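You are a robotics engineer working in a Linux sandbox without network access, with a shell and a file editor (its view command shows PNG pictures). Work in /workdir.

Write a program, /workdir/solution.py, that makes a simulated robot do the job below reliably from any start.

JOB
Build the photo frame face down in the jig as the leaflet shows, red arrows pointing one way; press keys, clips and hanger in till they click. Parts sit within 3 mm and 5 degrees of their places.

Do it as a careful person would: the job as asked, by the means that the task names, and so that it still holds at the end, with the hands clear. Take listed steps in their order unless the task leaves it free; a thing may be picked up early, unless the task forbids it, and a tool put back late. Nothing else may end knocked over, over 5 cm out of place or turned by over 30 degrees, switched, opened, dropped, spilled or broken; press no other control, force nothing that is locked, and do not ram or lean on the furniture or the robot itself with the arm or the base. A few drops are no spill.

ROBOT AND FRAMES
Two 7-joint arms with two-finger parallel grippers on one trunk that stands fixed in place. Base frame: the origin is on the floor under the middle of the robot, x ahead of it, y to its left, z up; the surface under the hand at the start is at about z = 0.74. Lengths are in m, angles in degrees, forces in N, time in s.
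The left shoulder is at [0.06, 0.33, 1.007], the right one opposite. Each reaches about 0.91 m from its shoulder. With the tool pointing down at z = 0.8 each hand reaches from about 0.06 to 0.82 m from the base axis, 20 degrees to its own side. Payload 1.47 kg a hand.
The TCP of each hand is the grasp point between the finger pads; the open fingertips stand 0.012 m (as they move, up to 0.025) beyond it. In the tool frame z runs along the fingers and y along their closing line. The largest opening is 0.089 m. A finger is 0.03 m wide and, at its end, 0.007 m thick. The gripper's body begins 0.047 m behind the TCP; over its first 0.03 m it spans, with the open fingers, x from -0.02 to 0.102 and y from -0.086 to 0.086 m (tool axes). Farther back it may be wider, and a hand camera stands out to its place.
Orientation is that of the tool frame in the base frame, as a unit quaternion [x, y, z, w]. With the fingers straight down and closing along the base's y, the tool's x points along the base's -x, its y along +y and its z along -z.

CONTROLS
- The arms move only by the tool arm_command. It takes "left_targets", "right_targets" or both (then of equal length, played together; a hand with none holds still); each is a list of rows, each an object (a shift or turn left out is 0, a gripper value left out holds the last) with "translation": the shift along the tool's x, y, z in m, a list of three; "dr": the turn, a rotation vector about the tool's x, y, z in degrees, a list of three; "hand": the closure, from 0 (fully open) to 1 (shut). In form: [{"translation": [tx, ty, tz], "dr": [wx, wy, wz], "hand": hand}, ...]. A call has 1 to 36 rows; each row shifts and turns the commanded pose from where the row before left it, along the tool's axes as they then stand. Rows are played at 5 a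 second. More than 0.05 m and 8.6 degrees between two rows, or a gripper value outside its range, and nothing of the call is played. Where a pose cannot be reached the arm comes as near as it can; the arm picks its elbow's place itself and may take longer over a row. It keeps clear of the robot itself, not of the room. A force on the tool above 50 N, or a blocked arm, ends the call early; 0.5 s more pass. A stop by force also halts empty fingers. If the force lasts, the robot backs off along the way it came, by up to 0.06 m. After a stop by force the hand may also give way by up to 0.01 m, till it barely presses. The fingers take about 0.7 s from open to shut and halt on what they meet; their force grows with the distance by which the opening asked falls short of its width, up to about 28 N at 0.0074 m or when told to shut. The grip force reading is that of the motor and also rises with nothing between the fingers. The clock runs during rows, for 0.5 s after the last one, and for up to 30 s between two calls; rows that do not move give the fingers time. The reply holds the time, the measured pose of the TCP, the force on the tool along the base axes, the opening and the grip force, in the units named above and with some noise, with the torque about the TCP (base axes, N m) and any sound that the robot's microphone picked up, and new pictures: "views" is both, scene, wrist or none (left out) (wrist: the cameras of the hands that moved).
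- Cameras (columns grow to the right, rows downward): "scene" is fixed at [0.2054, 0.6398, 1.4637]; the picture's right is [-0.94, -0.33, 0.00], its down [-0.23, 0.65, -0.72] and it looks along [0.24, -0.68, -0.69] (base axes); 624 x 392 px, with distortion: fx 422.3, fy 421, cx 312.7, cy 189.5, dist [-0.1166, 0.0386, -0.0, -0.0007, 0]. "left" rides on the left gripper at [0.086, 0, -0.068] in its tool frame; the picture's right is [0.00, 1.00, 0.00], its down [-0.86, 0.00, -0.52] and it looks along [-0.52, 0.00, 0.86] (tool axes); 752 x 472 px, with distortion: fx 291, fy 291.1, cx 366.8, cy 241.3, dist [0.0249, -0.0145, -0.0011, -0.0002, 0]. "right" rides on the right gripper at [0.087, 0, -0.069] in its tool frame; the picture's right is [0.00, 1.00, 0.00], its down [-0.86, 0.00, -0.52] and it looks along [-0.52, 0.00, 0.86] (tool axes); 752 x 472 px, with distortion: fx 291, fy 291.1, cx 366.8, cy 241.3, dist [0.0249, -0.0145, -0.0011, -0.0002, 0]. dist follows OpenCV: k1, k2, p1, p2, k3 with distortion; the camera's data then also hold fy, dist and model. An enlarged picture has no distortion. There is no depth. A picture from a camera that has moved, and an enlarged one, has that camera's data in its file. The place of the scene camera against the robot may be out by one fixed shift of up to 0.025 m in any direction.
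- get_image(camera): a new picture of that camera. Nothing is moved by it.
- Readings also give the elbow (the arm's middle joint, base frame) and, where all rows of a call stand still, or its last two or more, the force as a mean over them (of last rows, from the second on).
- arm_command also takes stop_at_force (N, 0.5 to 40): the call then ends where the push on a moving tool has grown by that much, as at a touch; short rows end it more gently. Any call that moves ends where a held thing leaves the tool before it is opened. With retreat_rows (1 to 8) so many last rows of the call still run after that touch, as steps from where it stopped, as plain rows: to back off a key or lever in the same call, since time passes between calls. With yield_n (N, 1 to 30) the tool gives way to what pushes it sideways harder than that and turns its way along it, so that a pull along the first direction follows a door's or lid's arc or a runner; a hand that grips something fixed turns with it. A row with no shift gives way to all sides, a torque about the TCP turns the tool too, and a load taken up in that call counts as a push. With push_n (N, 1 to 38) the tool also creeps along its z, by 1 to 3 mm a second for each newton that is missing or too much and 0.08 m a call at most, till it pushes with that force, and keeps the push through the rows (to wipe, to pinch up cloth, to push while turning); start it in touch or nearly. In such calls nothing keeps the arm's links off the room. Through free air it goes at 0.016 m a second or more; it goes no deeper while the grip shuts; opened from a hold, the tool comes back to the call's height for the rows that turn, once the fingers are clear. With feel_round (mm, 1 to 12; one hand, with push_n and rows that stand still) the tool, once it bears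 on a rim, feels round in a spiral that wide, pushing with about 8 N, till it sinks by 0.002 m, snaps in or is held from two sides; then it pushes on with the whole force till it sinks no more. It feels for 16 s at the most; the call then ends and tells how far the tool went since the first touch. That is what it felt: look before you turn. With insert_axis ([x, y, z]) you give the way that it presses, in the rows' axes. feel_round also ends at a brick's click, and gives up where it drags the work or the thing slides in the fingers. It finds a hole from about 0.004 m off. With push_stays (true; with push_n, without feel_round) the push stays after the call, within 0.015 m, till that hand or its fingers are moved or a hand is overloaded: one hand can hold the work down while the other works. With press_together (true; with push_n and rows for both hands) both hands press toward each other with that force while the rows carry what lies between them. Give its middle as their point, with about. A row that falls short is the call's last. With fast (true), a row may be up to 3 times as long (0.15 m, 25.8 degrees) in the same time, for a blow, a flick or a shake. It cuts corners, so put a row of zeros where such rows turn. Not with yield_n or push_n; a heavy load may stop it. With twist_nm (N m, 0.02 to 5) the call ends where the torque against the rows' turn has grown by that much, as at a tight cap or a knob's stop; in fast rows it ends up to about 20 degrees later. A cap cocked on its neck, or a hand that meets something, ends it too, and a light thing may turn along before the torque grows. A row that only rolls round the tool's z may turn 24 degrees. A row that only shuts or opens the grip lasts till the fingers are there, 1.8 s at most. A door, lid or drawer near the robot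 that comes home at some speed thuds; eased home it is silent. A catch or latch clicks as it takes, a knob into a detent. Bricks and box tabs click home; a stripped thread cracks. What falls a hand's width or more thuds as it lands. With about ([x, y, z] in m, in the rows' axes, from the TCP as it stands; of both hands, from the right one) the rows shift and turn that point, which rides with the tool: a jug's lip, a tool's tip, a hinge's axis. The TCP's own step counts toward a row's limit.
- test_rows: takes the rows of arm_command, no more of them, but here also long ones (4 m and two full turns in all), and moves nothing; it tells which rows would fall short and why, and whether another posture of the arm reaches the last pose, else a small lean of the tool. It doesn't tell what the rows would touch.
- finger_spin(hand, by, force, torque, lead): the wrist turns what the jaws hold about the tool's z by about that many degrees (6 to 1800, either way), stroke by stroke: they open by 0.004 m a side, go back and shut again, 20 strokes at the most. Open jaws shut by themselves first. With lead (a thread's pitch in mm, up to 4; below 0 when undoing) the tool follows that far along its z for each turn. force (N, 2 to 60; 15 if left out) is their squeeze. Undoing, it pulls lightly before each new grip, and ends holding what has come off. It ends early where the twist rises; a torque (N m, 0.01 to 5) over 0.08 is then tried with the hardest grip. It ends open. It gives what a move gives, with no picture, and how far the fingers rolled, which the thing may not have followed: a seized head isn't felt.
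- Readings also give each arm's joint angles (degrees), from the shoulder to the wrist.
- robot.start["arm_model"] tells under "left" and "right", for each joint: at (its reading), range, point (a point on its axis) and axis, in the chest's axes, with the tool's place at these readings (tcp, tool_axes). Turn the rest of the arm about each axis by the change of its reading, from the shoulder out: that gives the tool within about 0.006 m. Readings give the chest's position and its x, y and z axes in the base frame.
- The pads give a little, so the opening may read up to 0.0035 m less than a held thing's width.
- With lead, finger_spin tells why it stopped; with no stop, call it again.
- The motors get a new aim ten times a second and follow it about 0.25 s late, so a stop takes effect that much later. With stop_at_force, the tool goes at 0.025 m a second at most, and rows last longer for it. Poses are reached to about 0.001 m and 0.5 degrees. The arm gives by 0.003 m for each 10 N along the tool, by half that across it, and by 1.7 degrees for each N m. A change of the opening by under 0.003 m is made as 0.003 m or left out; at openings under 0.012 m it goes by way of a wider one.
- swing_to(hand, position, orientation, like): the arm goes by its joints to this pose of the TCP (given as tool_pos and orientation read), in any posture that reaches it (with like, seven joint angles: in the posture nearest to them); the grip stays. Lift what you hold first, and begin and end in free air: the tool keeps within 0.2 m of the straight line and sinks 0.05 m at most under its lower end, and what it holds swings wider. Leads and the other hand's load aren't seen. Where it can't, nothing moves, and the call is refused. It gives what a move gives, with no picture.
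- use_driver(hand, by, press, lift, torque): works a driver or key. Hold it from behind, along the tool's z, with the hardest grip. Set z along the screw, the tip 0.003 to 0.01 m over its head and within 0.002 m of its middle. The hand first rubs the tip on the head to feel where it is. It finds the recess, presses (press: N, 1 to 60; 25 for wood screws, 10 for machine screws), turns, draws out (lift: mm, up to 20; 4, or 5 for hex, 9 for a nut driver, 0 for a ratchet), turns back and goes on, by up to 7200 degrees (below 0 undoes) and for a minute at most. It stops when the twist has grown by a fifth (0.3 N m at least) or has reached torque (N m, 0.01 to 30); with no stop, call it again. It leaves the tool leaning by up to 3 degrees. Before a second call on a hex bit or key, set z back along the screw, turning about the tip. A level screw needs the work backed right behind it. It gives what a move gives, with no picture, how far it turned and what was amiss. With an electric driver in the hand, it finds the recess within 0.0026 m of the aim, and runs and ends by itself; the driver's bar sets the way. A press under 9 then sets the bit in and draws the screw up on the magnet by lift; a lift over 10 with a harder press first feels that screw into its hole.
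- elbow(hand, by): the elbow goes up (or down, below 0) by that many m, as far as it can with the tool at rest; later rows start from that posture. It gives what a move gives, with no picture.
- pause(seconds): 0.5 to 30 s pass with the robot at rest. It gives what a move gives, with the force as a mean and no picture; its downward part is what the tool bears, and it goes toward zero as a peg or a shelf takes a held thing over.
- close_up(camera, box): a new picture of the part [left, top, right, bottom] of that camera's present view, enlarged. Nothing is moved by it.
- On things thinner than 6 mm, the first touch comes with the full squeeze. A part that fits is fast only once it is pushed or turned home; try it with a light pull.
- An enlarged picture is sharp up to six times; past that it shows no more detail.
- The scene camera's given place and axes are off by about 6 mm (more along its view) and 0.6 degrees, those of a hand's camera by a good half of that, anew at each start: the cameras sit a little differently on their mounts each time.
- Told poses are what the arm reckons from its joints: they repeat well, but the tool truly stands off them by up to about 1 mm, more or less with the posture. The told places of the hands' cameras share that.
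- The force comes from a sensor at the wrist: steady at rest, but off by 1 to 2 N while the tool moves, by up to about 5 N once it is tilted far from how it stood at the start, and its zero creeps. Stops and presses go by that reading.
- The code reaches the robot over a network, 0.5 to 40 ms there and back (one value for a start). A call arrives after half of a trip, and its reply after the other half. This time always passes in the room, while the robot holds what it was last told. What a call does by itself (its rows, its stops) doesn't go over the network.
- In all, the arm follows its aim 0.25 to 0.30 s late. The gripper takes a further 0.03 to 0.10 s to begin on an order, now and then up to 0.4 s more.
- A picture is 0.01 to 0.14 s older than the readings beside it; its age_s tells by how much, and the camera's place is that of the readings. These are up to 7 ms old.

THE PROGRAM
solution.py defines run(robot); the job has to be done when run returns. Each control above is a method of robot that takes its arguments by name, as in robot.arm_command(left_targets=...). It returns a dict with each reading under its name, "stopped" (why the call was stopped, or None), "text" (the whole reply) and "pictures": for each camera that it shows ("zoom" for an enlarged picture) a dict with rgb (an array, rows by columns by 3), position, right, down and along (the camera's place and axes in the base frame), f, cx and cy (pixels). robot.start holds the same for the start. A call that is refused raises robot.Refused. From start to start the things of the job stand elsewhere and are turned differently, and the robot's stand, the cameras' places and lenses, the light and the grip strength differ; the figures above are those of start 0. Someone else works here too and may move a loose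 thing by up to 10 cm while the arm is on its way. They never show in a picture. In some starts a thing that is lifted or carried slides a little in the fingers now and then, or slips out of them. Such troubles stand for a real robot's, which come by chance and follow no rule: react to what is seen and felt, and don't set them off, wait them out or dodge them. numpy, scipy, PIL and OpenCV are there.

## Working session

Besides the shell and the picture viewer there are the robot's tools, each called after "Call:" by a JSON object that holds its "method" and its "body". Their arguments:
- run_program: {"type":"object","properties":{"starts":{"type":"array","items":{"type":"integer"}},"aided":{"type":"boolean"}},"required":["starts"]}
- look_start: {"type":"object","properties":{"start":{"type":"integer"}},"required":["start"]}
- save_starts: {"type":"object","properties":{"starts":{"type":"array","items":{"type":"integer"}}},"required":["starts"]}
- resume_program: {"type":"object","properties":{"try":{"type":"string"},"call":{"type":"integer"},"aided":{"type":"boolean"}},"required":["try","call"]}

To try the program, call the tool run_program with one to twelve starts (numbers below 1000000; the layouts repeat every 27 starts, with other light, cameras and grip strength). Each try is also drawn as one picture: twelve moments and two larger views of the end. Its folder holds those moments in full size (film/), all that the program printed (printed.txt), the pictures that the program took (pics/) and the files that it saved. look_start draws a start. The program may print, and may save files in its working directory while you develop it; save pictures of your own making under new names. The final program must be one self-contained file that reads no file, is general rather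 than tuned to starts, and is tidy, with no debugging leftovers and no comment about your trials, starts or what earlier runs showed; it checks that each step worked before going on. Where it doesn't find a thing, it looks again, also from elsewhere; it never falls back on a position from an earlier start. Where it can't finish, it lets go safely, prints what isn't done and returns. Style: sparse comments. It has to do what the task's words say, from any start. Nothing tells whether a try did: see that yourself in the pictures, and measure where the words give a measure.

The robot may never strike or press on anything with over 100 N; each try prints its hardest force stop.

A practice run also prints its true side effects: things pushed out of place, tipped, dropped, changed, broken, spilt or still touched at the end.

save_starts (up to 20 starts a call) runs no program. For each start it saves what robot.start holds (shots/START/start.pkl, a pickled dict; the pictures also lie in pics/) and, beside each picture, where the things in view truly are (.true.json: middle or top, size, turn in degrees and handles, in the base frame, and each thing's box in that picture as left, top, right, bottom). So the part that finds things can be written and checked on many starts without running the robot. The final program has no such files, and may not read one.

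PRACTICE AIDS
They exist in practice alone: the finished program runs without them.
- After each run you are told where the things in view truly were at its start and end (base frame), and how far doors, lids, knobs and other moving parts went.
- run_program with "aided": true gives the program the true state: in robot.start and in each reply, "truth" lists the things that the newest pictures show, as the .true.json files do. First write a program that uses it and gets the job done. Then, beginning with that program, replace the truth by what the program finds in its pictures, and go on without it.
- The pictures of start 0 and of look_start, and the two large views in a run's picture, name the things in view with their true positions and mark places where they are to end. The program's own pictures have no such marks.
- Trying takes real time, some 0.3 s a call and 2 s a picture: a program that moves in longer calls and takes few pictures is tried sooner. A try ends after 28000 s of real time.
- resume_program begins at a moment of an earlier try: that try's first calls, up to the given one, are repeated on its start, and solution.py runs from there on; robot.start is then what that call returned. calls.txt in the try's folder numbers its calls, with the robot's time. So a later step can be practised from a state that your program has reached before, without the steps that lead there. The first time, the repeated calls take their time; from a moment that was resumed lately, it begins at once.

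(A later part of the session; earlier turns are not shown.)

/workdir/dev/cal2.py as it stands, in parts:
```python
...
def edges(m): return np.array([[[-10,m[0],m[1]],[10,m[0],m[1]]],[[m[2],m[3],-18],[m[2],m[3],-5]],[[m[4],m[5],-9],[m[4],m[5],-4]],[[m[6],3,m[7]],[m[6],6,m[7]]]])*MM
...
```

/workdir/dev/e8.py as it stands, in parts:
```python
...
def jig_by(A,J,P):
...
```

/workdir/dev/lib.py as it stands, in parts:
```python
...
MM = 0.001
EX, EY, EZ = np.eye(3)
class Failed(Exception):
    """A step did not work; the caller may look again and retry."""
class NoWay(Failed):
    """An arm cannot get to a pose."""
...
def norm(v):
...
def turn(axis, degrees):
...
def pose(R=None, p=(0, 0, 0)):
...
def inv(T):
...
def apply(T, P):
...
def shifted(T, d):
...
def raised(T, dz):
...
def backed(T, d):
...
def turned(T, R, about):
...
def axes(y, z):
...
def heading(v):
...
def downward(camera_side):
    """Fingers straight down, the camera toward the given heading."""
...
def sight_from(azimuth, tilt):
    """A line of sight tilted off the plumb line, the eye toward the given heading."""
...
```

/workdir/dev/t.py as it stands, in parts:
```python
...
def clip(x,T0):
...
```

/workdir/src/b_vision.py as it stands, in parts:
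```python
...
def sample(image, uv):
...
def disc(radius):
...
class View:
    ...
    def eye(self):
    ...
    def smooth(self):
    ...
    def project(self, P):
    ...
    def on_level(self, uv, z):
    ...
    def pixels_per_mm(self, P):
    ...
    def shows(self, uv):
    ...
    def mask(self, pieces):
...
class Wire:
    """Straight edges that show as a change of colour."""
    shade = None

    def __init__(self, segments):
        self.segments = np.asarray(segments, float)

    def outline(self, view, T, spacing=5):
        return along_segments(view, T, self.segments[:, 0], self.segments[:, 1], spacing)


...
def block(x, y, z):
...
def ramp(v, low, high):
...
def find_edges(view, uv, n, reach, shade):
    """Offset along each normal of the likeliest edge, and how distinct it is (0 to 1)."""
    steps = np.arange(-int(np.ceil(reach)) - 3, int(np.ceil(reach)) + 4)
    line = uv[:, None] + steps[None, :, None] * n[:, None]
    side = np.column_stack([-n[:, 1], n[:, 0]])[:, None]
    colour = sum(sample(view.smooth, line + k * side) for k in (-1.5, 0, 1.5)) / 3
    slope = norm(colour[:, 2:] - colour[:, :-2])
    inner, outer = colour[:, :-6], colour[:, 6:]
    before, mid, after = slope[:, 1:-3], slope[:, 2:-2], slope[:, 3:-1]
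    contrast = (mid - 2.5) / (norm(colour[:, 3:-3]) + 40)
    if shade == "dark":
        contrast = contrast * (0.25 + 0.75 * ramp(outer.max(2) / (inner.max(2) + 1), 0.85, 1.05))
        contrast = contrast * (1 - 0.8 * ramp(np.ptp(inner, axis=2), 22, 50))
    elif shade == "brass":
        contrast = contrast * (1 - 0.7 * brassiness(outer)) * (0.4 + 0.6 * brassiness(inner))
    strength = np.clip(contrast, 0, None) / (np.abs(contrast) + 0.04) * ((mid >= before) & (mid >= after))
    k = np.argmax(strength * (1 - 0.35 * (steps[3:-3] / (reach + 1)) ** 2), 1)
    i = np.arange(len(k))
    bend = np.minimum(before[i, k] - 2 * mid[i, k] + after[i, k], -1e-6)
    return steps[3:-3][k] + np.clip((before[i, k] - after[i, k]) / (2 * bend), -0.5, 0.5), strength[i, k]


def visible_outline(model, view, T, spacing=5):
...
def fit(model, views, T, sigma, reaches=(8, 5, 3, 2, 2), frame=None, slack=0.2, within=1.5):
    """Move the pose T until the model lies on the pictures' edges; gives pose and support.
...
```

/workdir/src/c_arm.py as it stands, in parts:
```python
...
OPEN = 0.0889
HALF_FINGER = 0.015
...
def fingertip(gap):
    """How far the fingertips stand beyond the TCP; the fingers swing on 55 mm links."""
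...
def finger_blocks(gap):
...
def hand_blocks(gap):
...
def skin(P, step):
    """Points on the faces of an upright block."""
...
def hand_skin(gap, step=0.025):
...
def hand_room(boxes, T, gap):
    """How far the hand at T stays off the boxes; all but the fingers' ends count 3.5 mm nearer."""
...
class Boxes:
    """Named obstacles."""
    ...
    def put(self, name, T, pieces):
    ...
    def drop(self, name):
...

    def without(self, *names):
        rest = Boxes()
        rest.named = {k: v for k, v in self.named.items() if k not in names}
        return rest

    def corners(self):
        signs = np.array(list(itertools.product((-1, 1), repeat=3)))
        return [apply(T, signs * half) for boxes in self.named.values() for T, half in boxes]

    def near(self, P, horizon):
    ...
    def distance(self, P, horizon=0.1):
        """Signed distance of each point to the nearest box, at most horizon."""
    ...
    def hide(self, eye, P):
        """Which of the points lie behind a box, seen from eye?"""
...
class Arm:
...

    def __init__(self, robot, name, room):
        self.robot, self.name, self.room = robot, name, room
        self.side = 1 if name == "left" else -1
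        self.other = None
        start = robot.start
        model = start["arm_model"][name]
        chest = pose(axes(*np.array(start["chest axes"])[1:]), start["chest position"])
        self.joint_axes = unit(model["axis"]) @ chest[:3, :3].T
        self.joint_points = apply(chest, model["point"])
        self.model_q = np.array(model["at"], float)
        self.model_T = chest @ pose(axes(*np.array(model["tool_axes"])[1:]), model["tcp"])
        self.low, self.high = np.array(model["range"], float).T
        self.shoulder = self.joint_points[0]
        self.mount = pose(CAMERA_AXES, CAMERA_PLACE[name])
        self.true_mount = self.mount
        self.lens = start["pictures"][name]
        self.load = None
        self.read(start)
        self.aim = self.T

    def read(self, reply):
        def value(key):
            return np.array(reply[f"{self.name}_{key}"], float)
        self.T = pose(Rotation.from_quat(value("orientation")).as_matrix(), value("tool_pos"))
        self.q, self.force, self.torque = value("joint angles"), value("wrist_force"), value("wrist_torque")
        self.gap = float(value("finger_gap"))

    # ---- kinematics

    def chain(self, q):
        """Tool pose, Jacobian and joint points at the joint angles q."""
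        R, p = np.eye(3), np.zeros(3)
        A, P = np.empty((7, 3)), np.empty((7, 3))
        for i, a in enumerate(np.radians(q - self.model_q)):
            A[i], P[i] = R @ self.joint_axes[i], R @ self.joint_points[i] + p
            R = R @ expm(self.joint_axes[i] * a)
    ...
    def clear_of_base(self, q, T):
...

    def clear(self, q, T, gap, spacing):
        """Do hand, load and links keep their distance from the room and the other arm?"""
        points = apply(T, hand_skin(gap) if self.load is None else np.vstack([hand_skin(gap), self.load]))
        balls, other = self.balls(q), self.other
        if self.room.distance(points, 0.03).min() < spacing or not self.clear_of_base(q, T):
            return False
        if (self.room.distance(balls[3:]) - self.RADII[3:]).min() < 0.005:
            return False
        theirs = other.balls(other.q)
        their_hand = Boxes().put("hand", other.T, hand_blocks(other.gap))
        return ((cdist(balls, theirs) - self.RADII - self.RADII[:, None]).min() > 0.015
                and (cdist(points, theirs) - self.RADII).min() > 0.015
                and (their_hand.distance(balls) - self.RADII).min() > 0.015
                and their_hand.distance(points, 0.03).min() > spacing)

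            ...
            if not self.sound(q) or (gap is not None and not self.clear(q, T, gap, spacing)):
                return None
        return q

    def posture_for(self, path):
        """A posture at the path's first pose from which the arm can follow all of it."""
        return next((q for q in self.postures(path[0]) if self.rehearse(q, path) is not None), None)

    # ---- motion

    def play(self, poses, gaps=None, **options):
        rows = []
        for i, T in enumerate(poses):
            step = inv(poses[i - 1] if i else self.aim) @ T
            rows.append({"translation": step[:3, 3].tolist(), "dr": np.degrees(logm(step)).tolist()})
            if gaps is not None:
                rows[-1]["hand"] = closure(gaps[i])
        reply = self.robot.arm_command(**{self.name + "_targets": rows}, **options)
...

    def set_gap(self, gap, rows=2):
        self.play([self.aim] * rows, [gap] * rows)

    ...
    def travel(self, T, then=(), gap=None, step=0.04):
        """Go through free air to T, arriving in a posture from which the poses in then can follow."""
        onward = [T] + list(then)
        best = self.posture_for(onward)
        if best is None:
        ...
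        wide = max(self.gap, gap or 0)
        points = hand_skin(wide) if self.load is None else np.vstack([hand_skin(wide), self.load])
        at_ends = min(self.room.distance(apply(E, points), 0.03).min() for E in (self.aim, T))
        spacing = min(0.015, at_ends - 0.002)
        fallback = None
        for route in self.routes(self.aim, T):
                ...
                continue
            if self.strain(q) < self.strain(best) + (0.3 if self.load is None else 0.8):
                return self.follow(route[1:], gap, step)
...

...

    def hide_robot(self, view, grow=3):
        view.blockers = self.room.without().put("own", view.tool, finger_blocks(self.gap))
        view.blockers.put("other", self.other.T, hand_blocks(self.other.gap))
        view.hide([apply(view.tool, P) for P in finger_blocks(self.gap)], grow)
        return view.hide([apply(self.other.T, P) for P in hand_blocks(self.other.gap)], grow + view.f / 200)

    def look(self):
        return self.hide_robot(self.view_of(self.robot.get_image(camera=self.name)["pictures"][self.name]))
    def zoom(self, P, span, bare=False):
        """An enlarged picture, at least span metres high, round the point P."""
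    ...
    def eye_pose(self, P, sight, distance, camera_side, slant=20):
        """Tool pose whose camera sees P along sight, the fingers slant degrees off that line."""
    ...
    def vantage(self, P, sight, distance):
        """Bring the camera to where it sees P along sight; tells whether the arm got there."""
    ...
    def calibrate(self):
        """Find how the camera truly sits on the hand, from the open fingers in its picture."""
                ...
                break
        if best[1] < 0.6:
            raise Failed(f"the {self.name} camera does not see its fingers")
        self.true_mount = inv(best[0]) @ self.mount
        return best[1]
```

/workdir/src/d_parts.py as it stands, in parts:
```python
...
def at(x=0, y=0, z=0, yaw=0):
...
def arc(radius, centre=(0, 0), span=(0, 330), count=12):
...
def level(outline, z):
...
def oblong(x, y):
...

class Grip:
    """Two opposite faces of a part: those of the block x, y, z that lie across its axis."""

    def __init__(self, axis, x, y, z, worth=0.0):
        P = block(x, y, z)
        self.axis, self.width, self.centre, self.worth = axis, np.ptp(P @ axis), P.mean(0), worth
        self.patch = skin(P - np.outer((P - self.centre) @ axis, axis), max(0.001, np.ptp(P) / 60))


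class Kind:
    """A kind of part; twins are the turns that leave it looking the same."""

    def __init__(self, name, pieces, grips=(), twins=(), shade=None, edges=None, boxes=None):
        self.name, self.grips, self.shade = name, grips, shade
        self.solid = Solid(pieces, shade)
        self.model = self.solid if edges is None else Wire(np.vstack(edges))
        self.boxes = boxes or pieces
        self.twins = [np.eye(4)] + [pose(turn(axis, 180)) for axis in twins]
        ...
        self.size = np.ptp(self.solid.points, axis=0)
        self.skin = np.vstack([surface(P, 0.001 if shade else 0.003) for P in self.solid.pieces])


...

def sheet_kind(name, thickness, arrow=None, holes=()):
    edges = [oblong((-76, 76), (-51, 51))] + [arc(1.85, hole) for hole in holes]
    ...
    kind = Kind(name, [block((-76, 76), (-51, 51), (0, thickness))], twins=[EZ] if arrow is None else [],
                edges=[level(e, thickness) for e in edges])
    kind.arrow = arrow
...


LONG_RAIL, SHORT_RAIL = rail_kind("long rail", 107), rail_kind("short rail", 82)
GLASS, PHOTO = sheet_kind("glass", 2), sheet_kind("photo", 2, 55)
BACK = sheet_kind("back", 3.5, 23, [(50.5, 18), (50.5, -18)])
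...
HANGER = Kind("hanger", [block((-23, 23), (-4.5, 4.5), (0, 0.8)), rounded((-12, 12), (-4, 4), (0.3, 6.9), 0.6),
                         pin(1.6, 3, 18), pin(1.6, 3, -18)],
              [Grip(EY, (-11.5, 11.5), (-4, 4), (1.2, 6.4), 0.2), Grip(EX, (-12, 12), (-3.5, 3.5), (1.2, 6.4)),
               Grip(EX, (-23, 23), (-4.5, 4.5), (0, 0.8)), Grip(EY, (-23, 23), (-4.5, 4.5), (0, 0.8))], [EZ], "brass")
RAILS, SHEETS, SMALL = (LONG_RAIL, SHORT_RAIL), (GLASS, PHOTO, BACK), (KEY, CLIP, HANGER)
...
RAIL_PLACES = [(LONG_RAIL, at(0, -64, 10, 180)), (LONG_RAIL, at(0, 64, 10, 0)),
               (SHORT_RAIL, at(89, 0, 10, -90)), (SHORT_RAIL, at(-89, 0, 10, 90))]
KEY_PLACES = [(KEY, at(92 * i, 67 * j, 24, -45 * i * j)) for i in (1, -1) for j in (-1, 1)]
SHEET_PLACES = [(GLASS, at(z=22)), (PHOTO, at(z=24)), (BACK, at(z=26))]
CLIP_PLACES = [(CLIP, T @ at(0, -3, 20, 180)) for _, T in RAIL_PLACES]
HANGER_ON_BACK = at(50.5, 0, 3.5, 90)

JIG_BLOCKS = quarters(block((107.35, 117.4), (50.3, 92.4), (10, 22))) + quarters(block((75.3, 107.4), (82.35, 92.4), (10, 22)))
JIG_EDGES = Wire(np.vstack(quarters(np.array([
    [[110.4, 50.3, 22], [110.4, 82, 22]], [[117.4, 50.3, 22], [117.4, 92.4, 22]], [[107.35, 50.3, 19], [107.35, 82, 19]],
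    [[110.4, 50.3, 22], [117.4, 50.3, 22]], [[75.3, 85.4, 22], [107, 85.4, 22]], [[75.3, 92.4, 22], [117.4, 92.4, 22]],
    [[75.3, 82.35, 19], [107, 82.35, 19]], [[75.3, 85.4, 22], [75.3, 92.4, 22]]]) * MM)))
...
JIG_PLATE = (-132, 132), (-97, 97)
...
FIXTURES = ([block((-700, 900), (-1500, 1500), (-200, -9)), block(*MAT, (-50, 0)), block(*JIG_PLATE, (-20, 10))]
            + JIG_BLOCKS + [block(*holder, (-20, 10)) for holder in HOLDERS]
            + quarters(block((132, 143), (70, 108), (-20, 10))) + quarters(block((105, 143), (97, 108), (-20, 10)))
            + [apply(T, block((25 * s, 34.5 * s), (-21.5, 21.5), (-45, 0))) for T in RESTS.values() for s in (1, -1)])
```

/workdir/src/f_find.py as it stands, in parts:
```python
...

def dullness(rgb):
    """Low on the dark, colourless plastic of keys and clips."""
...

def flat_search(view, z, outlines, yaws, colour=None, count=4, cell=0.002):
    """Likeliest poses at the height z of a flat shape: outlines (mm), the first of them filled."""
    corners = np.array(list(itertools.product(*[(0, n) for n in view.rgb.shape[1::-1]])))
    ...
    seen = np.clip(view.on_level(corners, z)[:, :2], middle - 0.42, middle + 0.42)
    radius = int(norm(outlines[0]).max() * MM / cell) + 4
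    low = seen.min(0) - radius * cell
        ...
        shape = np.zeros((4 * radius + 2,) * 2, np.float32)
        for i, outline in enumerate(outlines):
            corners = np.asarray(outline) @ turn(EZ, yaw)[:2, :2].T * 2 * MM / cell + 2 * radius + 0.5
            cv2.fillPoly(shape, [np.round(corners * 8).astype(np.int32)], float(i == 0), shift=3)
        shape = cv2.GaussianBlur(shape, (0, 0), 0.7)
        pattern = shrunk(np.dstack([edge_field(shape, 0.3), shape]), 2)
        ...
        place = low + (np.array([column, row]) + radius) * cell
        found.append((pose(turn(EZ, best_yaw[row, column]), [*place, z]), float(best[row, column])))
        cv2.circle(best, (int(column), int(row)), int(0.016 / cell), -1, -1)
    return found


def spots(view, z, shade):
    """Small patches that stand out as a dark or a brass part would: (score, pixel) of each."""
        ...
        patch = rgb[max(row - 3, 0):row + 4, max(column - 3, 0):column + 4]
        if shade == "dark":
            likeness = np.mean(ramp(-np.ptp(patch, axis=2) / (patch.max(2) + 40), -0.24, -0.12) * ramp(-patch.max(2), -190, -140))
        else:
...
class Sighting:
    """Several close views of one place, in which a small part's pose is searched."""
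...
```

View /tmp/m.png

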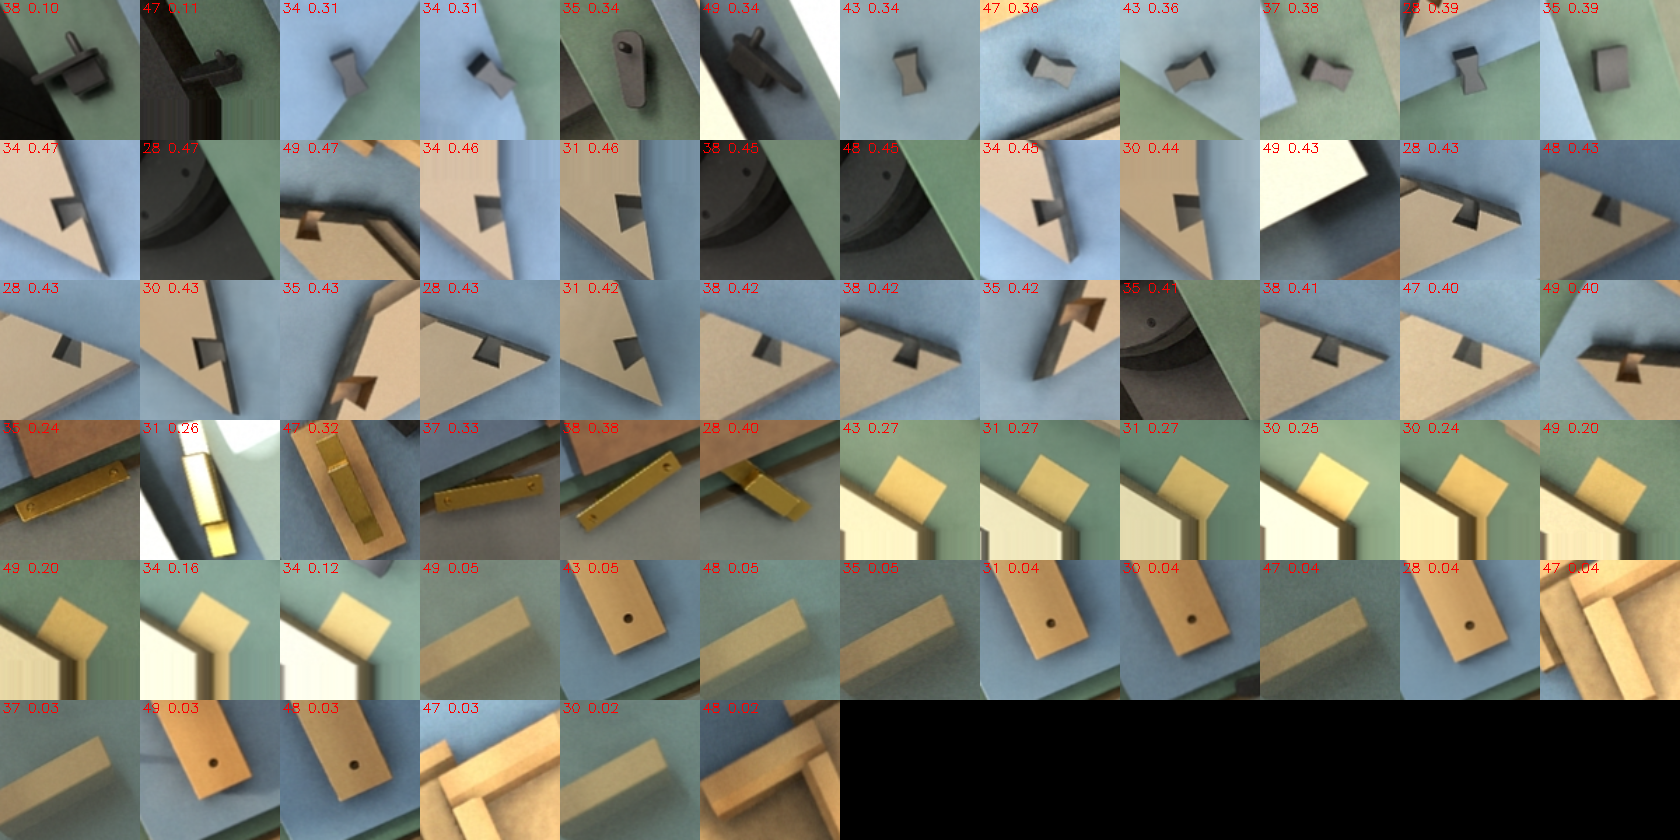

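```bash
cd /workdir && cp -r src src_ctx2 && python3 - <<'E'
import re
def sub(f,a,b,n=1):
    s=open(f).read();assert a in s,(f,a);open(f,'w').write(s.replace(a,b) if n==0 else s.replace(a,b,n))
f='src/c_arm.py'
sub(f,'''    def __init__(self, robot, name, room):
        self.robot, self.name, self.room = robot, name, room''','''    def __init__(self, robot, name, room, air):
        self.robot, self.name, self.room, self.air = robot, name, room, air''')
sub(f,'''        self.load = None
        self.read(start)''','''        self.held = self.in_hand = None
        self.clicks = 0
        self.read(start)''')
sub(f,'''        self.gap = float(value("finger_gap"))
''','''        self.gap = float(value("finger_gap"))
        self.clicks += any(line.startswith("heard") and ("snap" in line or "click" in line)
                           for line in reply.get("text", "").splitlines())

    def outline(self, gap):
        """Points on the hand and on what it holds, in the tool's frame."""
        if self.held is None:
            return hand_skin(gap)
        return np.vstack([hand_skin(gap), apply(self.in_hand, np.vstack([self.held.solid.points, self.held.skin[::60]]))])
''')
sub(f,'''    def clear(self, q, T, gap, spacing):
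        """Do hand, load and links keep their distance from the room and the other arm?"""
        points = apply(T, hand_skin(gap) if self.load is None else np.vstack([hand_skin(gap), self.load]))
        balls, other = self.balls(q), self.other
        if self.room.distance(points, 0.03).min() < spacing or not self.clear_of_base(q, T):
            return False
        if (self.room.distance(balls[3:]) - self.RADII[3:]).min() < 0.005:
            return False
''','''    def links_clear(self, q):
        return (self.air.distance(self.balls(q)[3:]) - self.RADII[3:]).min() > 0.005

    def clear(self, q, T, gap, spacing):
        """Do hand, load and links keep their distance from the bench and the other arm?"""
        points, balls, other = apply(T, self.outline(gap)), self.balls(q), self.other
        if self.air.distance(points, 0.03).min() < spacing or not self.clear_of_base(q, T) or not self.links_clear(q):
            return False
''')
sub(f,'''    # ---- motion
''','''    def aloft(self, T, way, gap, least=0.0):
        """The pose T, moved along way until hand and load are in free air."""
        points = apply(T, self.outline(gap))
        for d in np.arange(least, 0.25, 0.005):
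            if self.air.distance(points + way * d, 0.02).min() > 0.01:
                return shifted(T, way * d)
        raise NoWay(f"no free air over {T[:3, 3].round(3)}")

    # ---- motion
''')
sub(f,'''        points = hand_skin(wide) if self.load is None else np.vstack([hand_skin(wide), self.load])
        at_ends = min(self.room.distance(apply(E, points), 0.03).min() for E in (self.aim, T))''','''        at_ends = min(self.air.distance(apply(E, self.outline(wide)), 0.03).min() for E in (self.aim, T))''')
sub(f,'if self.load is None else 0.8','if self.held is None else 0.8')
sub(f,'''    def hide_robot(self, view, grow=3):
        view.blockers = self.room.without().put("own", view.tool, finger_blocks(self.gap))
        view.blockers.put("other", self.other.T, hand_blocks(self.other.gap))
        view.hide([apply(view.tool, P) for P in finger_blocks(self.gap)], grow)''','''    def hide_robot(self, view, grow=3):
        own = finger_blocks(self.gap) + [block((-30, 36), (-51, 51), (-50, -46))]
        view.blockers = self.room.without().put("own", view.tool, own)
        view.blockers.put("other", self.other.T, hand_blocks(self.other.gap))
        if self.held is not None:
            view.blockers.put("held", view.tool @ self.in_hand, self.held.boxes)
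        view.hide([apply(view.tool, P) for P in own], grow)''')
sub(f,'''    def set_gap(self, gap, rows=2):''','''    def set_gap(self, gap, rows=3):''')
sub(f,'''    def without(self, *names):
        rest = Boxes()
        rest.named = {k: v for k, v in self.named.items() if k not in names}
        return rest
''','''    def without(self, *names):
        rest = Boxes()
        rest.named = {k: v for k, v in self.named.items() if k not in names}
        return rest

    def only(self, *names):
        return self.without(*set(self.named).difference(names))
''')
f='src/b_vision.py'
sub(f,'''    colour = sum(sample(view.smooth, line + k * side) for k in (-1.5, 0, 1.5)) / 3
''','''    colour = np.mean([sample(view.smooth, line + k * side) for k in (range(-9, 10, 3) if shade == "clear" else (-1.5, 0, 1.5))], 0)
''')
sub(f,'''    if shade == "dark":
        contrast = contrast * (0.25''','''    if shade == "clear":
        contrast = 2.5 * (mid - 1.5) / (norm(colour[:, 3:-3]) + 40)
    elif shade == "dark":
        contrast = contrast * (0.25''')
sub(f,'''    shade = None

    def __init__(self, segments):
        self.segments = np.asarray(segments, float)''','''
    def __init__(self, segments, shade=None):
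        self.segments, self.shade = np.asarray(segments, float), shade''')
f='src/d_parts.py'
sub(f,'''class Grip:
    """Two opposite faces of a part: those of the block x, y, z that lie across its axis."""

    def __init__(self, axis, x, y, z, worth=0.0):
        P = block(x, y, z)
        self.axis, self.width, self.centre, self.worth = axis, np.ptp(P @ axis), P.mean(0), worth
        self.patch = skin(P - np.outer((P - self.centre) @ axis, axis), max(0.001, np.ptp(P) / 60))
''','''class Grip:
    """A way to close on the points P along an axis; patch is what the pads can bear on."""

    def __init__(self, axis, P, worth=0.0):
        self.axis, self.width, self.worth = axis, np.ptp(P @ axis), worth
        self.patch = P - np.outer(P @ axis - (P @ axis).min() - self.width / 2, axis)
        self.centre = self.patch.mean(0)


def faces(axis, x, y, z, worth=0.0):
    """The grip on those two faces of a block that lie across the axis."""
    grip = Grip(axis, block(x, y, z), worth)
    grip.patch = skin(grip.patch.round(7), max(0.001, np.ptp(grip.patch) / 60))
    return grip
''')
s=open(f).read();a,b=s.split('class Kind:');b=re.sub(r'Grip\(E','faces(E',b);open(f,'w').write(a+'class Kind:'+b)
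sub(f,'''        self.model = self.solid if edges is None else Wire(np.vstack(edges))
''','''        self.model = self.solid if edges is None else Wire(np.vstack(edges), shade)
        self.rim = None if edges is None else edges[0][:, 0, :2] / MM
''')
sub(f,'0.001 if shade else 0.003','0.003 if edges else 0.001')
sub(f,'def sheet_kind(name, thickness, arrow=None, holes=()):','def sheet_kind(name, thickness, arrow=None, holes=(), shade=None):')
sub(f,'edges=[level(e, thickness) for e in edges])','shade=shade, edges=[level(e, thickness) for e in edges])')
sub(f,'sheet_kind("glass", 2)','sheet_kind("glass", 2, shade="clear")')
sub(f,'''HANGER_ON_BACK = at(50.5, 0, 3.5, 90)
''','''HANGER_PLACES = [(HANGER, at(50.5, 0, 29.5, 90))]
FRAME_EDGES = Wire(np.vstack([apply(T, kind.model.segments) for kind, T in RAIL_PLACES]))
BACK_MARKS = Wire(apply(SHEET_PLACES[2][1], BACK.model.segments[4:]))
''')
f='src/f_find.py'
sub(f,'''def dullness(rgb):''','''def paleness(rgb):
    return ramp(rgb.min(-1), 130, 170)


def dullness(rgb):''')
sub(f,'''def flat_search(view, z, outlines, yaws, colour=None, count=4, cell=0.002):
    """Likeliest poses at the height z of a flat shape: outlines (mm), the first of them filled."""''','''def flat_search(view, z, outline, yaws, colour, count, cell):
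    """Likeliest poses at the height z of a flat shape with the given outline (mm)."""''')
sub(f,'norm(outlines[0])','norm(outline)')
sub(f,'''        for i, outline in enumerate(outlines):
            corners = np.asarray(outline) @ turn(EZ, yaw)[:2, :2].T * 2 * MM / cell + 2 * radius + 0.5
            cv2.fillPoly(shape, [np.round(corners * 8).astype(np.int32)], float(i == 0), shift=3)
''','''        corners = outline @ turn(EZ, yaw)[:2, :2].T * 2 * MM / cell + 2 * radius + 0.5
        cv2.fillPoly(shape, [np.round(corners * 8).astype(np.int32)], 1, shift=3)
''')
sub(f,'''        found.append((pose(turn(EZ, best_yaw[row, column]), [*place, z]), float(best[row, column])))
        cv2.circle(best, (int(column), int(row)), int(0.016 / cell), -1, -1)
    return found
''','''        found.append(pose(turn(EZ, best_yaw[row, column]), [*place, z]))
        covered = outline @ found[-1][:2, :2].T * MM / cell + [column, row]
        cv2.fillPoly(best, [np.round(covered).astype(np.int32)], -1)
    return found


def shows_arrow(view, P, radius):
    """Is there a red mark within radius of the point P?"""
    steps = np.linspace(-1, 1, 21) * (radius + 0.012)
    offsets = np.stack(np.meshgrid(steps, steps, 0), -1).reshape(-1, 3)
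    r, g, _ = (sample(view.smooth, view.project(P + offsets)) + 8).T
    return (r / g)[norm(offsets) < radius].max() > max(1.6, 1.25 * np.median(r / g))


def share_in_view(model, view, T):
    return len(visible_outline(model, view, T)[0]) / max(len(model.outline(view, T)[0]), 1)


def fit_flat(kind, views, T):
    """Pose and support of a rail or sheet whose top the first view shows about at T; it may lie tilted."""
    top = apply(T, EZ * kind.size[2])
    ray = (top - views[0].eye) / (top - views[0].eye)[2]
    reaches = [max(2, r * views[0].pixels_per_mm(top)) for r in (5, 4, 3, 2, 1.2, 0.6, 0.6)]
    best = (T, 0)
    for roll, dz in itertools.product((0, 22, -22), (0, -0.009, 0.009)) if len(views) > 1 else [(0, 0)]:
        start = shifted(turned(T, turn(T[:3, 0], roll), top), ray * dz)
        best = max(best, fit(kind.model, views, start, (5, 5, 6, 10, 4, 3), reaches, frame=T, slack=0.4), key=lambda f: f[1])
        if best[1] > 0.93:
            break
    return best


def flat_poses(views, kinds, mat):
    """Rails or sheets that the views may show, as (score, kind, pose), the likeliest first."""
    found = []
    for kind in kinds:
        colour = {GLASS: None, PHOTO: paleness}.get(kind, warmth)
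        for z in (-0.002,) if kind in RAILS else (0.025, 0):
            for T in flat_search(views[0], mat + z + kind.size[2], kind.rim, range(0, 360 if kind in RAILS else 180, 3),
                                 colour, 5 if kind in RAILS else 3, 0.003):
                T, score = fit_flat(kind, views, raised(T, -kind.size[2]))
                found.append((score * min(1, 0.12 + share_in_view(kind.model, views[0], T)), kind, T))
    return sorted(found, key=lambda f: -f[0])


def leaflet_foot(view, J):
    """Where, in the jig's frame, the leaflet's pale lower edge stands on the table."""
    x, y, yaw = [a.ravel() for a in np.meshgrid(np.arange(160, 320, 2.5), np.arange(-150, 151, 10), np.arange(-20, 21))]
    s, a = np.linspace(-210, 210, 29), np.radians(yaw)
    line = np.stack([x[:, None] - np.outer(np.sin(a), s), y[:, None] + np.outer(np.cos(a), s), np.full((len(x), len(s)), -7)], -1)
    table, paper = [np.log(sample(view.smooth[..., 0], view.project(apply(J, (line + EX * d) * MM))) + 10) for d in (-3, 3)]
    score = np.clip(paper - table, -0.5, 0.5).mean(1)
    best = score > score.max() - 0.003
    return at(x[best].mean(), y[best].mean(), -7, yaw[best].mean()) if score.max() > 0.25 else None
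''')
E
cat > src/e_grasp.py <<'E'
# ---------------------------------------------------------------- ways to hold a part

SPARE = 0.0055


class Grasp:
    """The tool's pose G in the part's frame, with the width between the pads."""

    def __init__(self, G, width, worth):
        self.G, self.width, self.worth = G, width, worth
        self.opening = width + SPARE
        self.arm = None


def pad_places(kind, grip, R):
    """Places of the TCP, with the tool's axes R, at which the pads bear on the grip; and their worth."""
    patch, body = (grip.patch - grip.centre) @ R, (kind.skin - grip.centre) @ R
    proud = body[np.abs(body[:, 1]) > grip.width / 2 + 0.00035]
    reach = np.abs(patch[:, 0]).max() + HALF_FINGER
    step, in_sight = (0.001, -0.006) if kind in SMALL else (0.005, 0)
    places, worths = [np.zeros((0, 3))], [np.zeros(0)]
    for x in np.arange(-(reach // step), reach // step + 1) * step:
        inside = HALF_FINGER - np.abs(patch[:, 0] - x)
        if inside.max() < 0.002:
            continue
        under = patch[inside > 0, 2]
        stop = proud[np.abs(proud[:, 0] - x) < HALF_FINGER + 0.0018, 2].min(initial=1) - 0.001
        tips = np.arange(min(stop, under.max() + 0.004), under.min() + 0.002, -0.0006)
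        depth = np.minimum(inside, tips[:, None] - patch[:, 2])
        held = ramp(depth, 0, 0.002) + 1e-9
        weight = held / held.sum(1, keepdims=True)
        spread = np.sqrt(np.abs(weight @ norm(patch) ** 2 - norm(weight @ patch) ** 2))
        worths.append(grip.worth + 1.5 * ramp(depth.max(1), 0.001, 0.005) + 0.4 * held.mean(1)
                      + 0.5 * ramp(spread, 0, 0.006) - 8 * abs(x - in_sight))
        places.append(grip.centre + (x * EX + np.outer(tips - fingertip(grip.width), EZ)) @ R.T)
    order = np.argsort(-np.concatenate(worths), kind="stable")
    return np.vstack(places)[order], np.concatenate(worths)[order]


def best_grasp(kind, grip, R, scenes, margin):
    """The best grasp with the tool's axes R that keeps clear in all scenes: (part's pose, obstacles)."""
    places, worths = pad_places(kind, grip, R)
    wide, thick = 0.015 + margin, (grip.width + SPARE) / 2 + 0.006 + margin
    soles = np.array([[x, side * y, fingertip(grip.width)] for x in np.linspace(-wide, wide, 7)
                      for y in np.linspace(grip.width / 2, thick, 3) for side in (1, -1)]) @ R.T
    refused = np.full((1, 3), np.inf)
    for i in range(0, np.sum(worths > 0.7), 100):
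        points = (places[i:i + 100, None] + soles).reshape(-1, 3)
        free = np.all([boxes.distance(apply(T, points), 0.002) > 0.0009 for T, boxes in scenes], 0)
        for k in i + np.flatnonzero(free.reshape(-1, len(soles)).all(1)):
            if norm(refused - places[k]).min() > 0.002 and worths[k] > 0.7:
                grasp = Grasp(pose(R, places[k]), grip.width, worths[k])
                if all(hand_room(boxes, T @ grasp.G, gap) > 0.0005 for T, boxes in scenes for gap in (grasp.opening, grip.width)):
                    return grasp
                refused = np.vstack([refused, places[k]])
                if len(refused) > 30:
                    return None
    return None


def grasps(arms, kind, grips, down, scenes, margin, most_lean=40):
    """Grasps from about the direction down (part's frame) that an arm can take in all scenes, best first."""
    found = []
    for lean in sorted(range(-most_lean, most_lean + 1, 10), key=abs):
        if found and max(g.worth for g in found) > max(g.bare for g in found) - 0.012 * abs(lean):
            break
        for grip, flip in itertools.product(grips, (1, -1)):
            if abs(grip.axis @ down) > 0.72:
                continue
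            R = axes(flip * grip.axis, down - grip.axis * (grip.axis @ down)) @ turn(EY, lean)
            slope = min(-(T[:3, :3] @ R)[2, 2] for T, _ in scenes)
            grasp = best_grasp(kind, grip, R, scenes, margin) if slope > 0.64 else None
            for arm in arms if grasp else ():
                postures = [arm.posture_for([T @ grasp.G, backed(T @ grasp.G, 0.06), raised(T @ grasp.G, 0.06)]) for T, _ in scenes]
                if all(q is not None and arm.links_clear(q) for q in postures):
                    option = Grasp(grasp.G, grip.width, grasp.worth - 0.012 * abs(lean) - (1 - slope) - 0.5 * sum(map(arm.strain, postures)))
                    option.arm, option.bare = arm, grasp.worth
                    found.append(option)
    return sorted(found, key=lambda g: -g.worth)


def rough_grips(kind, T):
    """Level grips on the whole part, whatever faces they meet."""
    points = np.vstack([kind.solid.points, kind.skin[::len(kind.skin) // 150]])
    grips = [Grip(turn(EZ, yaw)[:, 0] @ T[:3, :3], points) for yaw in range(0, 180, 15)]
    for grip, before, after in zip(grips, np.roll(grips, 1), np.roll(grips, -1)):
        grip.worth = -15 * grip.width - 60 * abs(before.width - after.width)
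    return [grip for grip in grips if grip.width < 0.05]
E
cat > src/g_bench.py <<'E'
# ---------------------------------------------------------------- the bench, and looking at it

TABLE_TOP = 0.74


class Part:
    def __init__(self, kind, T):
        self.kind, self.T = kind, T
        self.tries = 0

    @property
    def centre(self):
        return apply(self.T, self.kind.middle)


class Bench:
    """room holds what is known to stand on the bench; air holds the wider bounds that free moves keep out of."""

    def __init__(self, robot):
        self.room, self.air = Boxes(), Boxes()
        self.arms = left, right = [Arm(robot, name, self.room, self.air) for name in ("left", "right")]
        left.other, right.other = right, left
        self.air.put("bench", pose(None, EZ * TABLE_TOP), [block((150, 1500), (-1500, 1500), (-200, 60))])
        self.J, self.jig_by, self.active = None, {}, left
        self.loose, self.home, self.dismissed = [], {}, []

    def park(self, arm):
        T = pose(downward(-arm.side * 60), [0.3, arm.side * 0.5, TABLE_TOP + 0.28])
        if norm(arm.T[:3, 3] - T[:3, 3]) > 0.02:
            arm.travel(T)

    def use(self, arm):
        """Clear the bench for this arm, and take the jig's place as this arm sees it."""
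        self.park(arm.other)
        self.active, self.J = arm, self.jig_by.get(arm, self.J)
        if self.J is not None:
            self.room.put("bench", self.J, FIXTURES)
            for name, (kind, place) in self.home.items():
                self.room.put(name, self.J @ place, kind.boxes)

    def arms_for(self, P):
        return sorted(self.arms, key=lambda arm: norm(P - arm.shoulder) - 0.06 * (arm is self.active))

    def remember(self, kind, T):
        part = Part(kind, T)
        self.loose.append(part)
        self.room.put(part, T, kind.boxes)
        return part

    def forget(self, part):
        self.loose.remove(part)
        self.room.drop(part)

    def known(self, kind):
        return [part for part in self.loose if part.kind is kind]

    # ---- the jig

    def spot_jig(self):
        for arm, x, y in ((self.arms[0], 0.5, -0.02), (self.arms[1], 0.45, -0.2), (self.arms[0], 0.45, 0.2)):
            self.use(arm)
            arm.travel(arm.eye_pose(np.array([x, y, TABLE_TOP]), -EZ, 0.46, -arm.side * 10, 31), gap=OPEN)
            arm.rest()
            view = arm.look()
            for T in flat_search(view, TABLE_TOP + 0.019, oblong(*JIG_PLATE), range(-90, 90, 3), warmth, 3, 0.004):
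                for J in (T, T @ at(yaw=180)):
                    if shows_arrow(view, apply(J, EX * 0.119), 0.015):
                        return raised(J, -0.01)
        raise Failed("the jig is not to be seen")

    def fence(self, foot):
        """Set the bounds for free moves; without the leaflet's foot, all the room behind the board is barred."""
        half = 300 if foot is None else 225
        stand = self.J @ (at(175, 0, -7) if foot is None else foot) @ pose(turn(EY, 25))
        for boxes in (self.room, self.air):
            boxes.put("leaflet", stand, [block((-3, 150), (-half, half), (0, 315))])
        self.air.put("bench", self.J, [block((-260, 900), (-1500, 1500), (-200, 30)), block(*JIG_PLATE, (0, 40)),
                                       block((430, 900), (-1500, 1500), (0, 1500)), block((190, 900), (540, 1500), (0, 300))])

    def locate(self):
        """Find the jig and the leaflet, and how each hand's camera sits."""
        self.J = self.spot_jig()
        self.fence(None)
        for arm in self.arms[::-1]:
            self.use(arm)
            for side in (60, 120, 0, 150):
                arm.travel(pose(downward(-arm.side * side), apply(self.J, [-0.03, 0, 0.075])), gap=OPEN)
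                arm.rest(1)
                if arm.calibrate():
                    break
            else:
                raise Failed(f"the {arm.name} camera does not see its fingers")
            views = []
            for x, tilt, azimuth in ((0.05, 12, 180), (-0.01, 35, 180 - arm.side * 50)):
                arm.travel(arm.eye_pose(apply(self.J, EX * x), sight_from(azimuth, tilt), 0.3, azimuth + 180, 10))
                arm.rest()
                views.append(arm.look())
                views[-1].blockers.drop("bench")
            T = flat_search(views[0], self.J[2, 3] + 0.01, oblong(*JIG_PLATE), heading(self.J[:, 0]) + np.arange(-4, 5), warmth, 1, 0.002)[0]
            self.J, score = fit(JIG_EDGES, views, raised(T, -0.01), (3, 3, 3, 0.05, 0.05, 1), (3, 3, 2, 2, 2), within=1)
            if score < 0.6:
                raise Failed("the jig's corners are not to be seen")
            self.jig_by[arm] = self.J
            self.fence(leaflet_foot(views[0], self.J))

    # ---- views

    def close_views(self, P, span, distance, count, arm=None):
        """Up to count views of the point P from well apart, all by one arm."""
        around = P + np.vstack([arc(span / 6, count=6, span=(0, 300)) @ np.eye(2, 3), [0, 0, 0]])
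        for looker in [arm] if arm else self.arms_for(P):
            if arm is None:
                self.use(looker)
            toward = heading(looker.shoulder - P)
            sights = [-EZ] + [sight_from(toward + a, tilt) for tilt in (35, 15, 50) for a in (45, -45, 0, 90, -90, 135, -135, 180)]
            sights.sort(key=lambda sight: self.room.hide(P - sight * distance, around).sum() // 2)
            views, used = [], []
            for sight in sights:
                if len(views) < count and all(sight @ other < 0.89 for other in used) and looker.vantage(P, sight, distance):
                    used.append(sight)
                    views.append(looker.zoom(P, span))
            if len(views) > 1:
                return views
        return []

    def sweep(self, near, tilt):
        """Views that together show the whole bench, beginning round the point near."""
        x, y = np.meshgrid(np.arange(-215, 230, 20), np.arange(-500, 501, 20))
        cells = apply(self.J, np.column_stack([x.ravel(), y.ravel(), np.full(x.size, 4)]) * MM)
        cells = cells[self.room.only("leaflet").distance(cells) > 0.01]
        P = near
        while len(cells):
            first = cells[norm(cells - near).argmin()]
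            P = cells[norm(cells - first) < 0.2].mean(0) if P is None else P
            seen = norm(cells - first) < 0.03
            for arm in self.arms_for(P):
                self.use(arm)
                toward = heading(arm.shoulder - P) + 2 * tilt
                if any(arm.vantage(P, sight_from(toward, t), 0.34) for t in (abs(tilt), 15, 30)):
                    view = arm.zoom(P, 0.27)
                    margins = 14 * arc(1, count=4, span=(0, 270))
                    seen |= view.shows(view.project(cells)[:, None] + margins).all(1)
                    yield view
                    break
            cells, P = cells[~seen], None

    # ---- finding parts

    def small_leads(self, view):
        """Places in the view where a small part not yet known may lie: (score, point, shade)."""
        taken = cv2.dilate(view.mask(self.room.only(*[p for p in self.loose if p.kind is not GLASS], "leaflet").corners()
                                     + self.room.only(*[n for n, (k, _) in self.home.items() if k in SMALL]).corners()), disc(5))
        leads = []
        for shade in ("dark", "brass"):
            for score, uv in spots(view, self.J[2, 3], shade):
                ray = np.array([view.on_level(uv, self.J[2, 3] + z * MM) for z in range(40, -7, -1)])
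                P = ray[np.argmax(np.r_[self.room.without(*self.loose).distance(ray[:-1] - EZ * 0.005) < 0, True])]
                x, y, _ = apply(inv(self.J), P) / MM
                in_slot = min(norm(apply(self.J @ T, EZ * 0.008) - P) for _, T in KEY_PLACES) < 0.011
                if -226 < x < 300 and abs(y) < 560 and not sample(taken, uv):
                    leads.append((score * (0.3 if in_slot or y > 475 else 1) * (1.4 if shade == "brass" else 1), P, shade))
        return leads

    def inspect_small(self, P, shade):
        """Look closely at a place; remembers and gives the part that lies there, if any."""
        views = self.close_views(P, 0.048 if shade == "dark" else 0.075, 0.18, 3)
        if not views:
            return None
        sighting, best = Sighting(views, P, shade), (None, 0, None)
        for resting in (True, False):
            for kind in SMALL:
                if kind.shade == shade:
                    best = max(best, (*sighting.best(kind, resting), kind), key=lambda f: f[1])
            if not 0.35 < best[1] < 0.8:
                break
        T, score, kind = best
        if score < 0.68 or any(norm(apply(T, kind.middle) - part.centre) < 0.005 for part in self.loose):
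            self.dismissed.append(P)
            return None
        return self.remember(kind, T)

    def follow_up(self, leads, least, enough=lambda: False):
        """Inspect the leads that score at least so much, the best first; gives the others."""
        def weight(lead):
            return lead[0] * 0.5 ** sum(norm(lead[1] - P) < 0.012 for P in self.dismissed)
        rest, visited = [], []
        for lead in sorted(leads, key=weight, reverse=True):
            _, P, shade = lead
            if self.room.only(*self.loose).distance(P[None])[0] > 0.005 and all(norm(P - Q) > 0.01 for Q in visited):
                if weight(lead) < least or enough():
                    rest.append(lead)
                else:
                    visited.append(P)
                    self.inspect_small(P, shade)
        return rest

    def inspect_flat(self, P, kinds, guess=None):
        """Look closely for rails or a sheet round P, and at the small parts that lie by them."""
        views = self.close_views(P, 0.24 if kinds is RAILS else 0.2, 0.3, 2)
        if not views:
            return
        found = [] if guess is None else [(score, kinds[0], T) for T, score in [fit_flat(kinds[0], views, guess)]]
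        if not found or found[0][0] < 0.75:
            found = flat_poses(views, kinds, self.J[2, 3])
        for score, kind, T in found:
            others = self.room.only(*self.loose, *[name for name, (k, _) in self.home.items() if k in kinds])
            if score < (0.88 if kind in RAILS else 0.75) or others.distance(apply(T, kind.middle)[None])[0] < 0.002:
                continue
            if kind in (PHOTO, BACK):
                mark = np.array([kind.arrow * MM, 0, kind.size[2]])
                T = next((S for S in (T, T @ at(yaw=180)) if any(shows_arrow(view, apply(S, mark), 0.006) for view in views)), None)
            if T is not None:
                self.remember(kind, T)
        return views[0]

    def gather(self, kind, count, near):
        """Look, round the point near first, till count loose parts of the kind are known or all is seen."""
        def enough():
            return len(self.known(kind)) >= count
        for tilt in (0, 25, -25):
            if enough() or (tilt and self.known(kind)):
                return
            weak, visited = [], []
            for view in self.sweep(near, tilt):
                if kind in SMALL:
                    weak += self.follow_up(self.small_leads(view), 0.28)
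                else:
                    kinds = RAILS if kind in RAILS else (kind,)
                    for score, k, T in flat_poses([view], kinds, self.J[2, 3]):
                        P = apply(T, k.middle)
                        new = self.room.without("bench").distance(P[None])[0] > 0.004 and all(norm(P - Q) > 0.04 for Q in visited)
                        if score > 0.6 and new and not enough():
                            visited.append(P)
                            self.inspect_flat(P, kinds)
                if enough():
                    return
            self.follow_up([lead for lead in weak if lead[2] == kind.shade], 0.08, enough)
E
python3 - <<'E'
f='/workdir/src/c_arm.py';s=open(f).read()
a='''        if best[1] < 0.6:
            raise Failed(f"the {self.name} camera does not see its fingers")
        self.true_mount = inv(best[0]) @ self.mount
        return best[1]'''
assert a in s
open(f,'w').write(s.replace(a,'''        if best[1] > 0.6:
            self.true_mount = inv(best[0]) @ self.mount
        return best[1] > 0.6'''))
E
sed -n 1,60p runs/012_start0/printed.txt | cut -c1-330; grep -h -i "feel\|felt\|sank\|spiral" runs/01[1-4]*/printed.txt | head
```

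```text
left 1.0 [-3.42 -3.36 -7.96] [-0.17  0.25 -0.02] 1.027897596359253
right 1.0 [ 2.21  0.1  -1.51] [-0.42 -0.07  0.35] 0.9182913303375244
picked 0.030000000000000002 0.0299 0.0299 [ 0.   0.3 -0.8] 28.2
rail 0 [ 0.1  -0.2  -0.87] [-0.4  0.5  3.2]
picked 0.030000000000000002 0.0299 0.0299 [-0.1  0.1 -0.3] 27.7
rail 1 [ 0.   -0.   -0.57] [-0.1  0.1  3.4]
picked 0.030000000000000002 0.0299 0.0299 [-0.1  0.  -0.7] 27.8
rail 2 [ 0.2  -0.8  -0.67] [-0.4  0.1  2.6]
picked 0.030000000000000002 0.0299 0.0299 [-0.1  0.5 -0.2] 28.5
rail 3 [-0.2  -0.4  -0.77] [0.  0.2 1.9]
[([0.456, -0.082, 0.768], 90.0, 0), ([0.545, -0.018, 0.768], 0.0, 0), ([0.634, -0.082, 0.768], -90.0, 0), ([0.546, -0.146, 0.768], -180.0, 0)]
picked 0.0158 0.0161 0.0161 [0.1 0.  0.1] 27.7
[-10.    -0.    26.99]
key 0 False [-0.05 -0.05  6.38] [0.1 0.1 0.4]
press touch 2.10686493404022
press 10 [ 0.15 -1.55  2.11] [-3.7  3.5  9.6]
    left joints allow a turn about the tool's z of: [180.0, -190.0]
press 20 [ 1.35 -2.65  1.91] [-6.9  6.4 18. ]
    left joints allow a turn about the tool's z of: [180.0, -190.0]
press 35 [ 3.05 -3.85  1.51] [-13.6  13.4  31.9]
    left joints allow a turn about the tool's z of: [180.0, -190.0]
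Traceback (most recent call last):
  File "solution.py", line 1051, in run
    press(L,S[:3,3]+EZ*.006,T[:3,:3],(10,20,35));L.zoom(S[:3,3],.04)
    ~~~~~^^^^^^^^^^^^^^^^^^^^^^^^^^^^^^^^^^^^^^^
  File "solution.py", line 1039, in press
    A.follow([raised(T,.04)])
    ~~~~~~~~^^^^^^^^^^^^^^^^^
  File "solution.py", line 664, in follow
    raise Failed(f"{self.name} arm fell short of {part[-1][:3, 3].round(3)}")
<run_path>.Failed: left arm fell short of [ 0.63 -0.15  0.84]
   # 133 the left tool went since the first touch: [0.0003, -0.0003, -0.0068]|stopped in row 2 (left hand): it sank and bears again, or is held from two sides; the commanded pose is now the measured one
   # 166 the left tool went since the first touch: [0.0005, -0.0005, -0.0069]|stopped in row 2 (left hand): it sank and bears again, or is held from two sides; the commanded pose is now the measured one
   # 195 the left tool went since the first touch: [-0.0011, -0.003, -0.0066]|stopped in row 2 (left hand): it sank and bears again, or is held from two sides; the commanded pose is now the measured one
```

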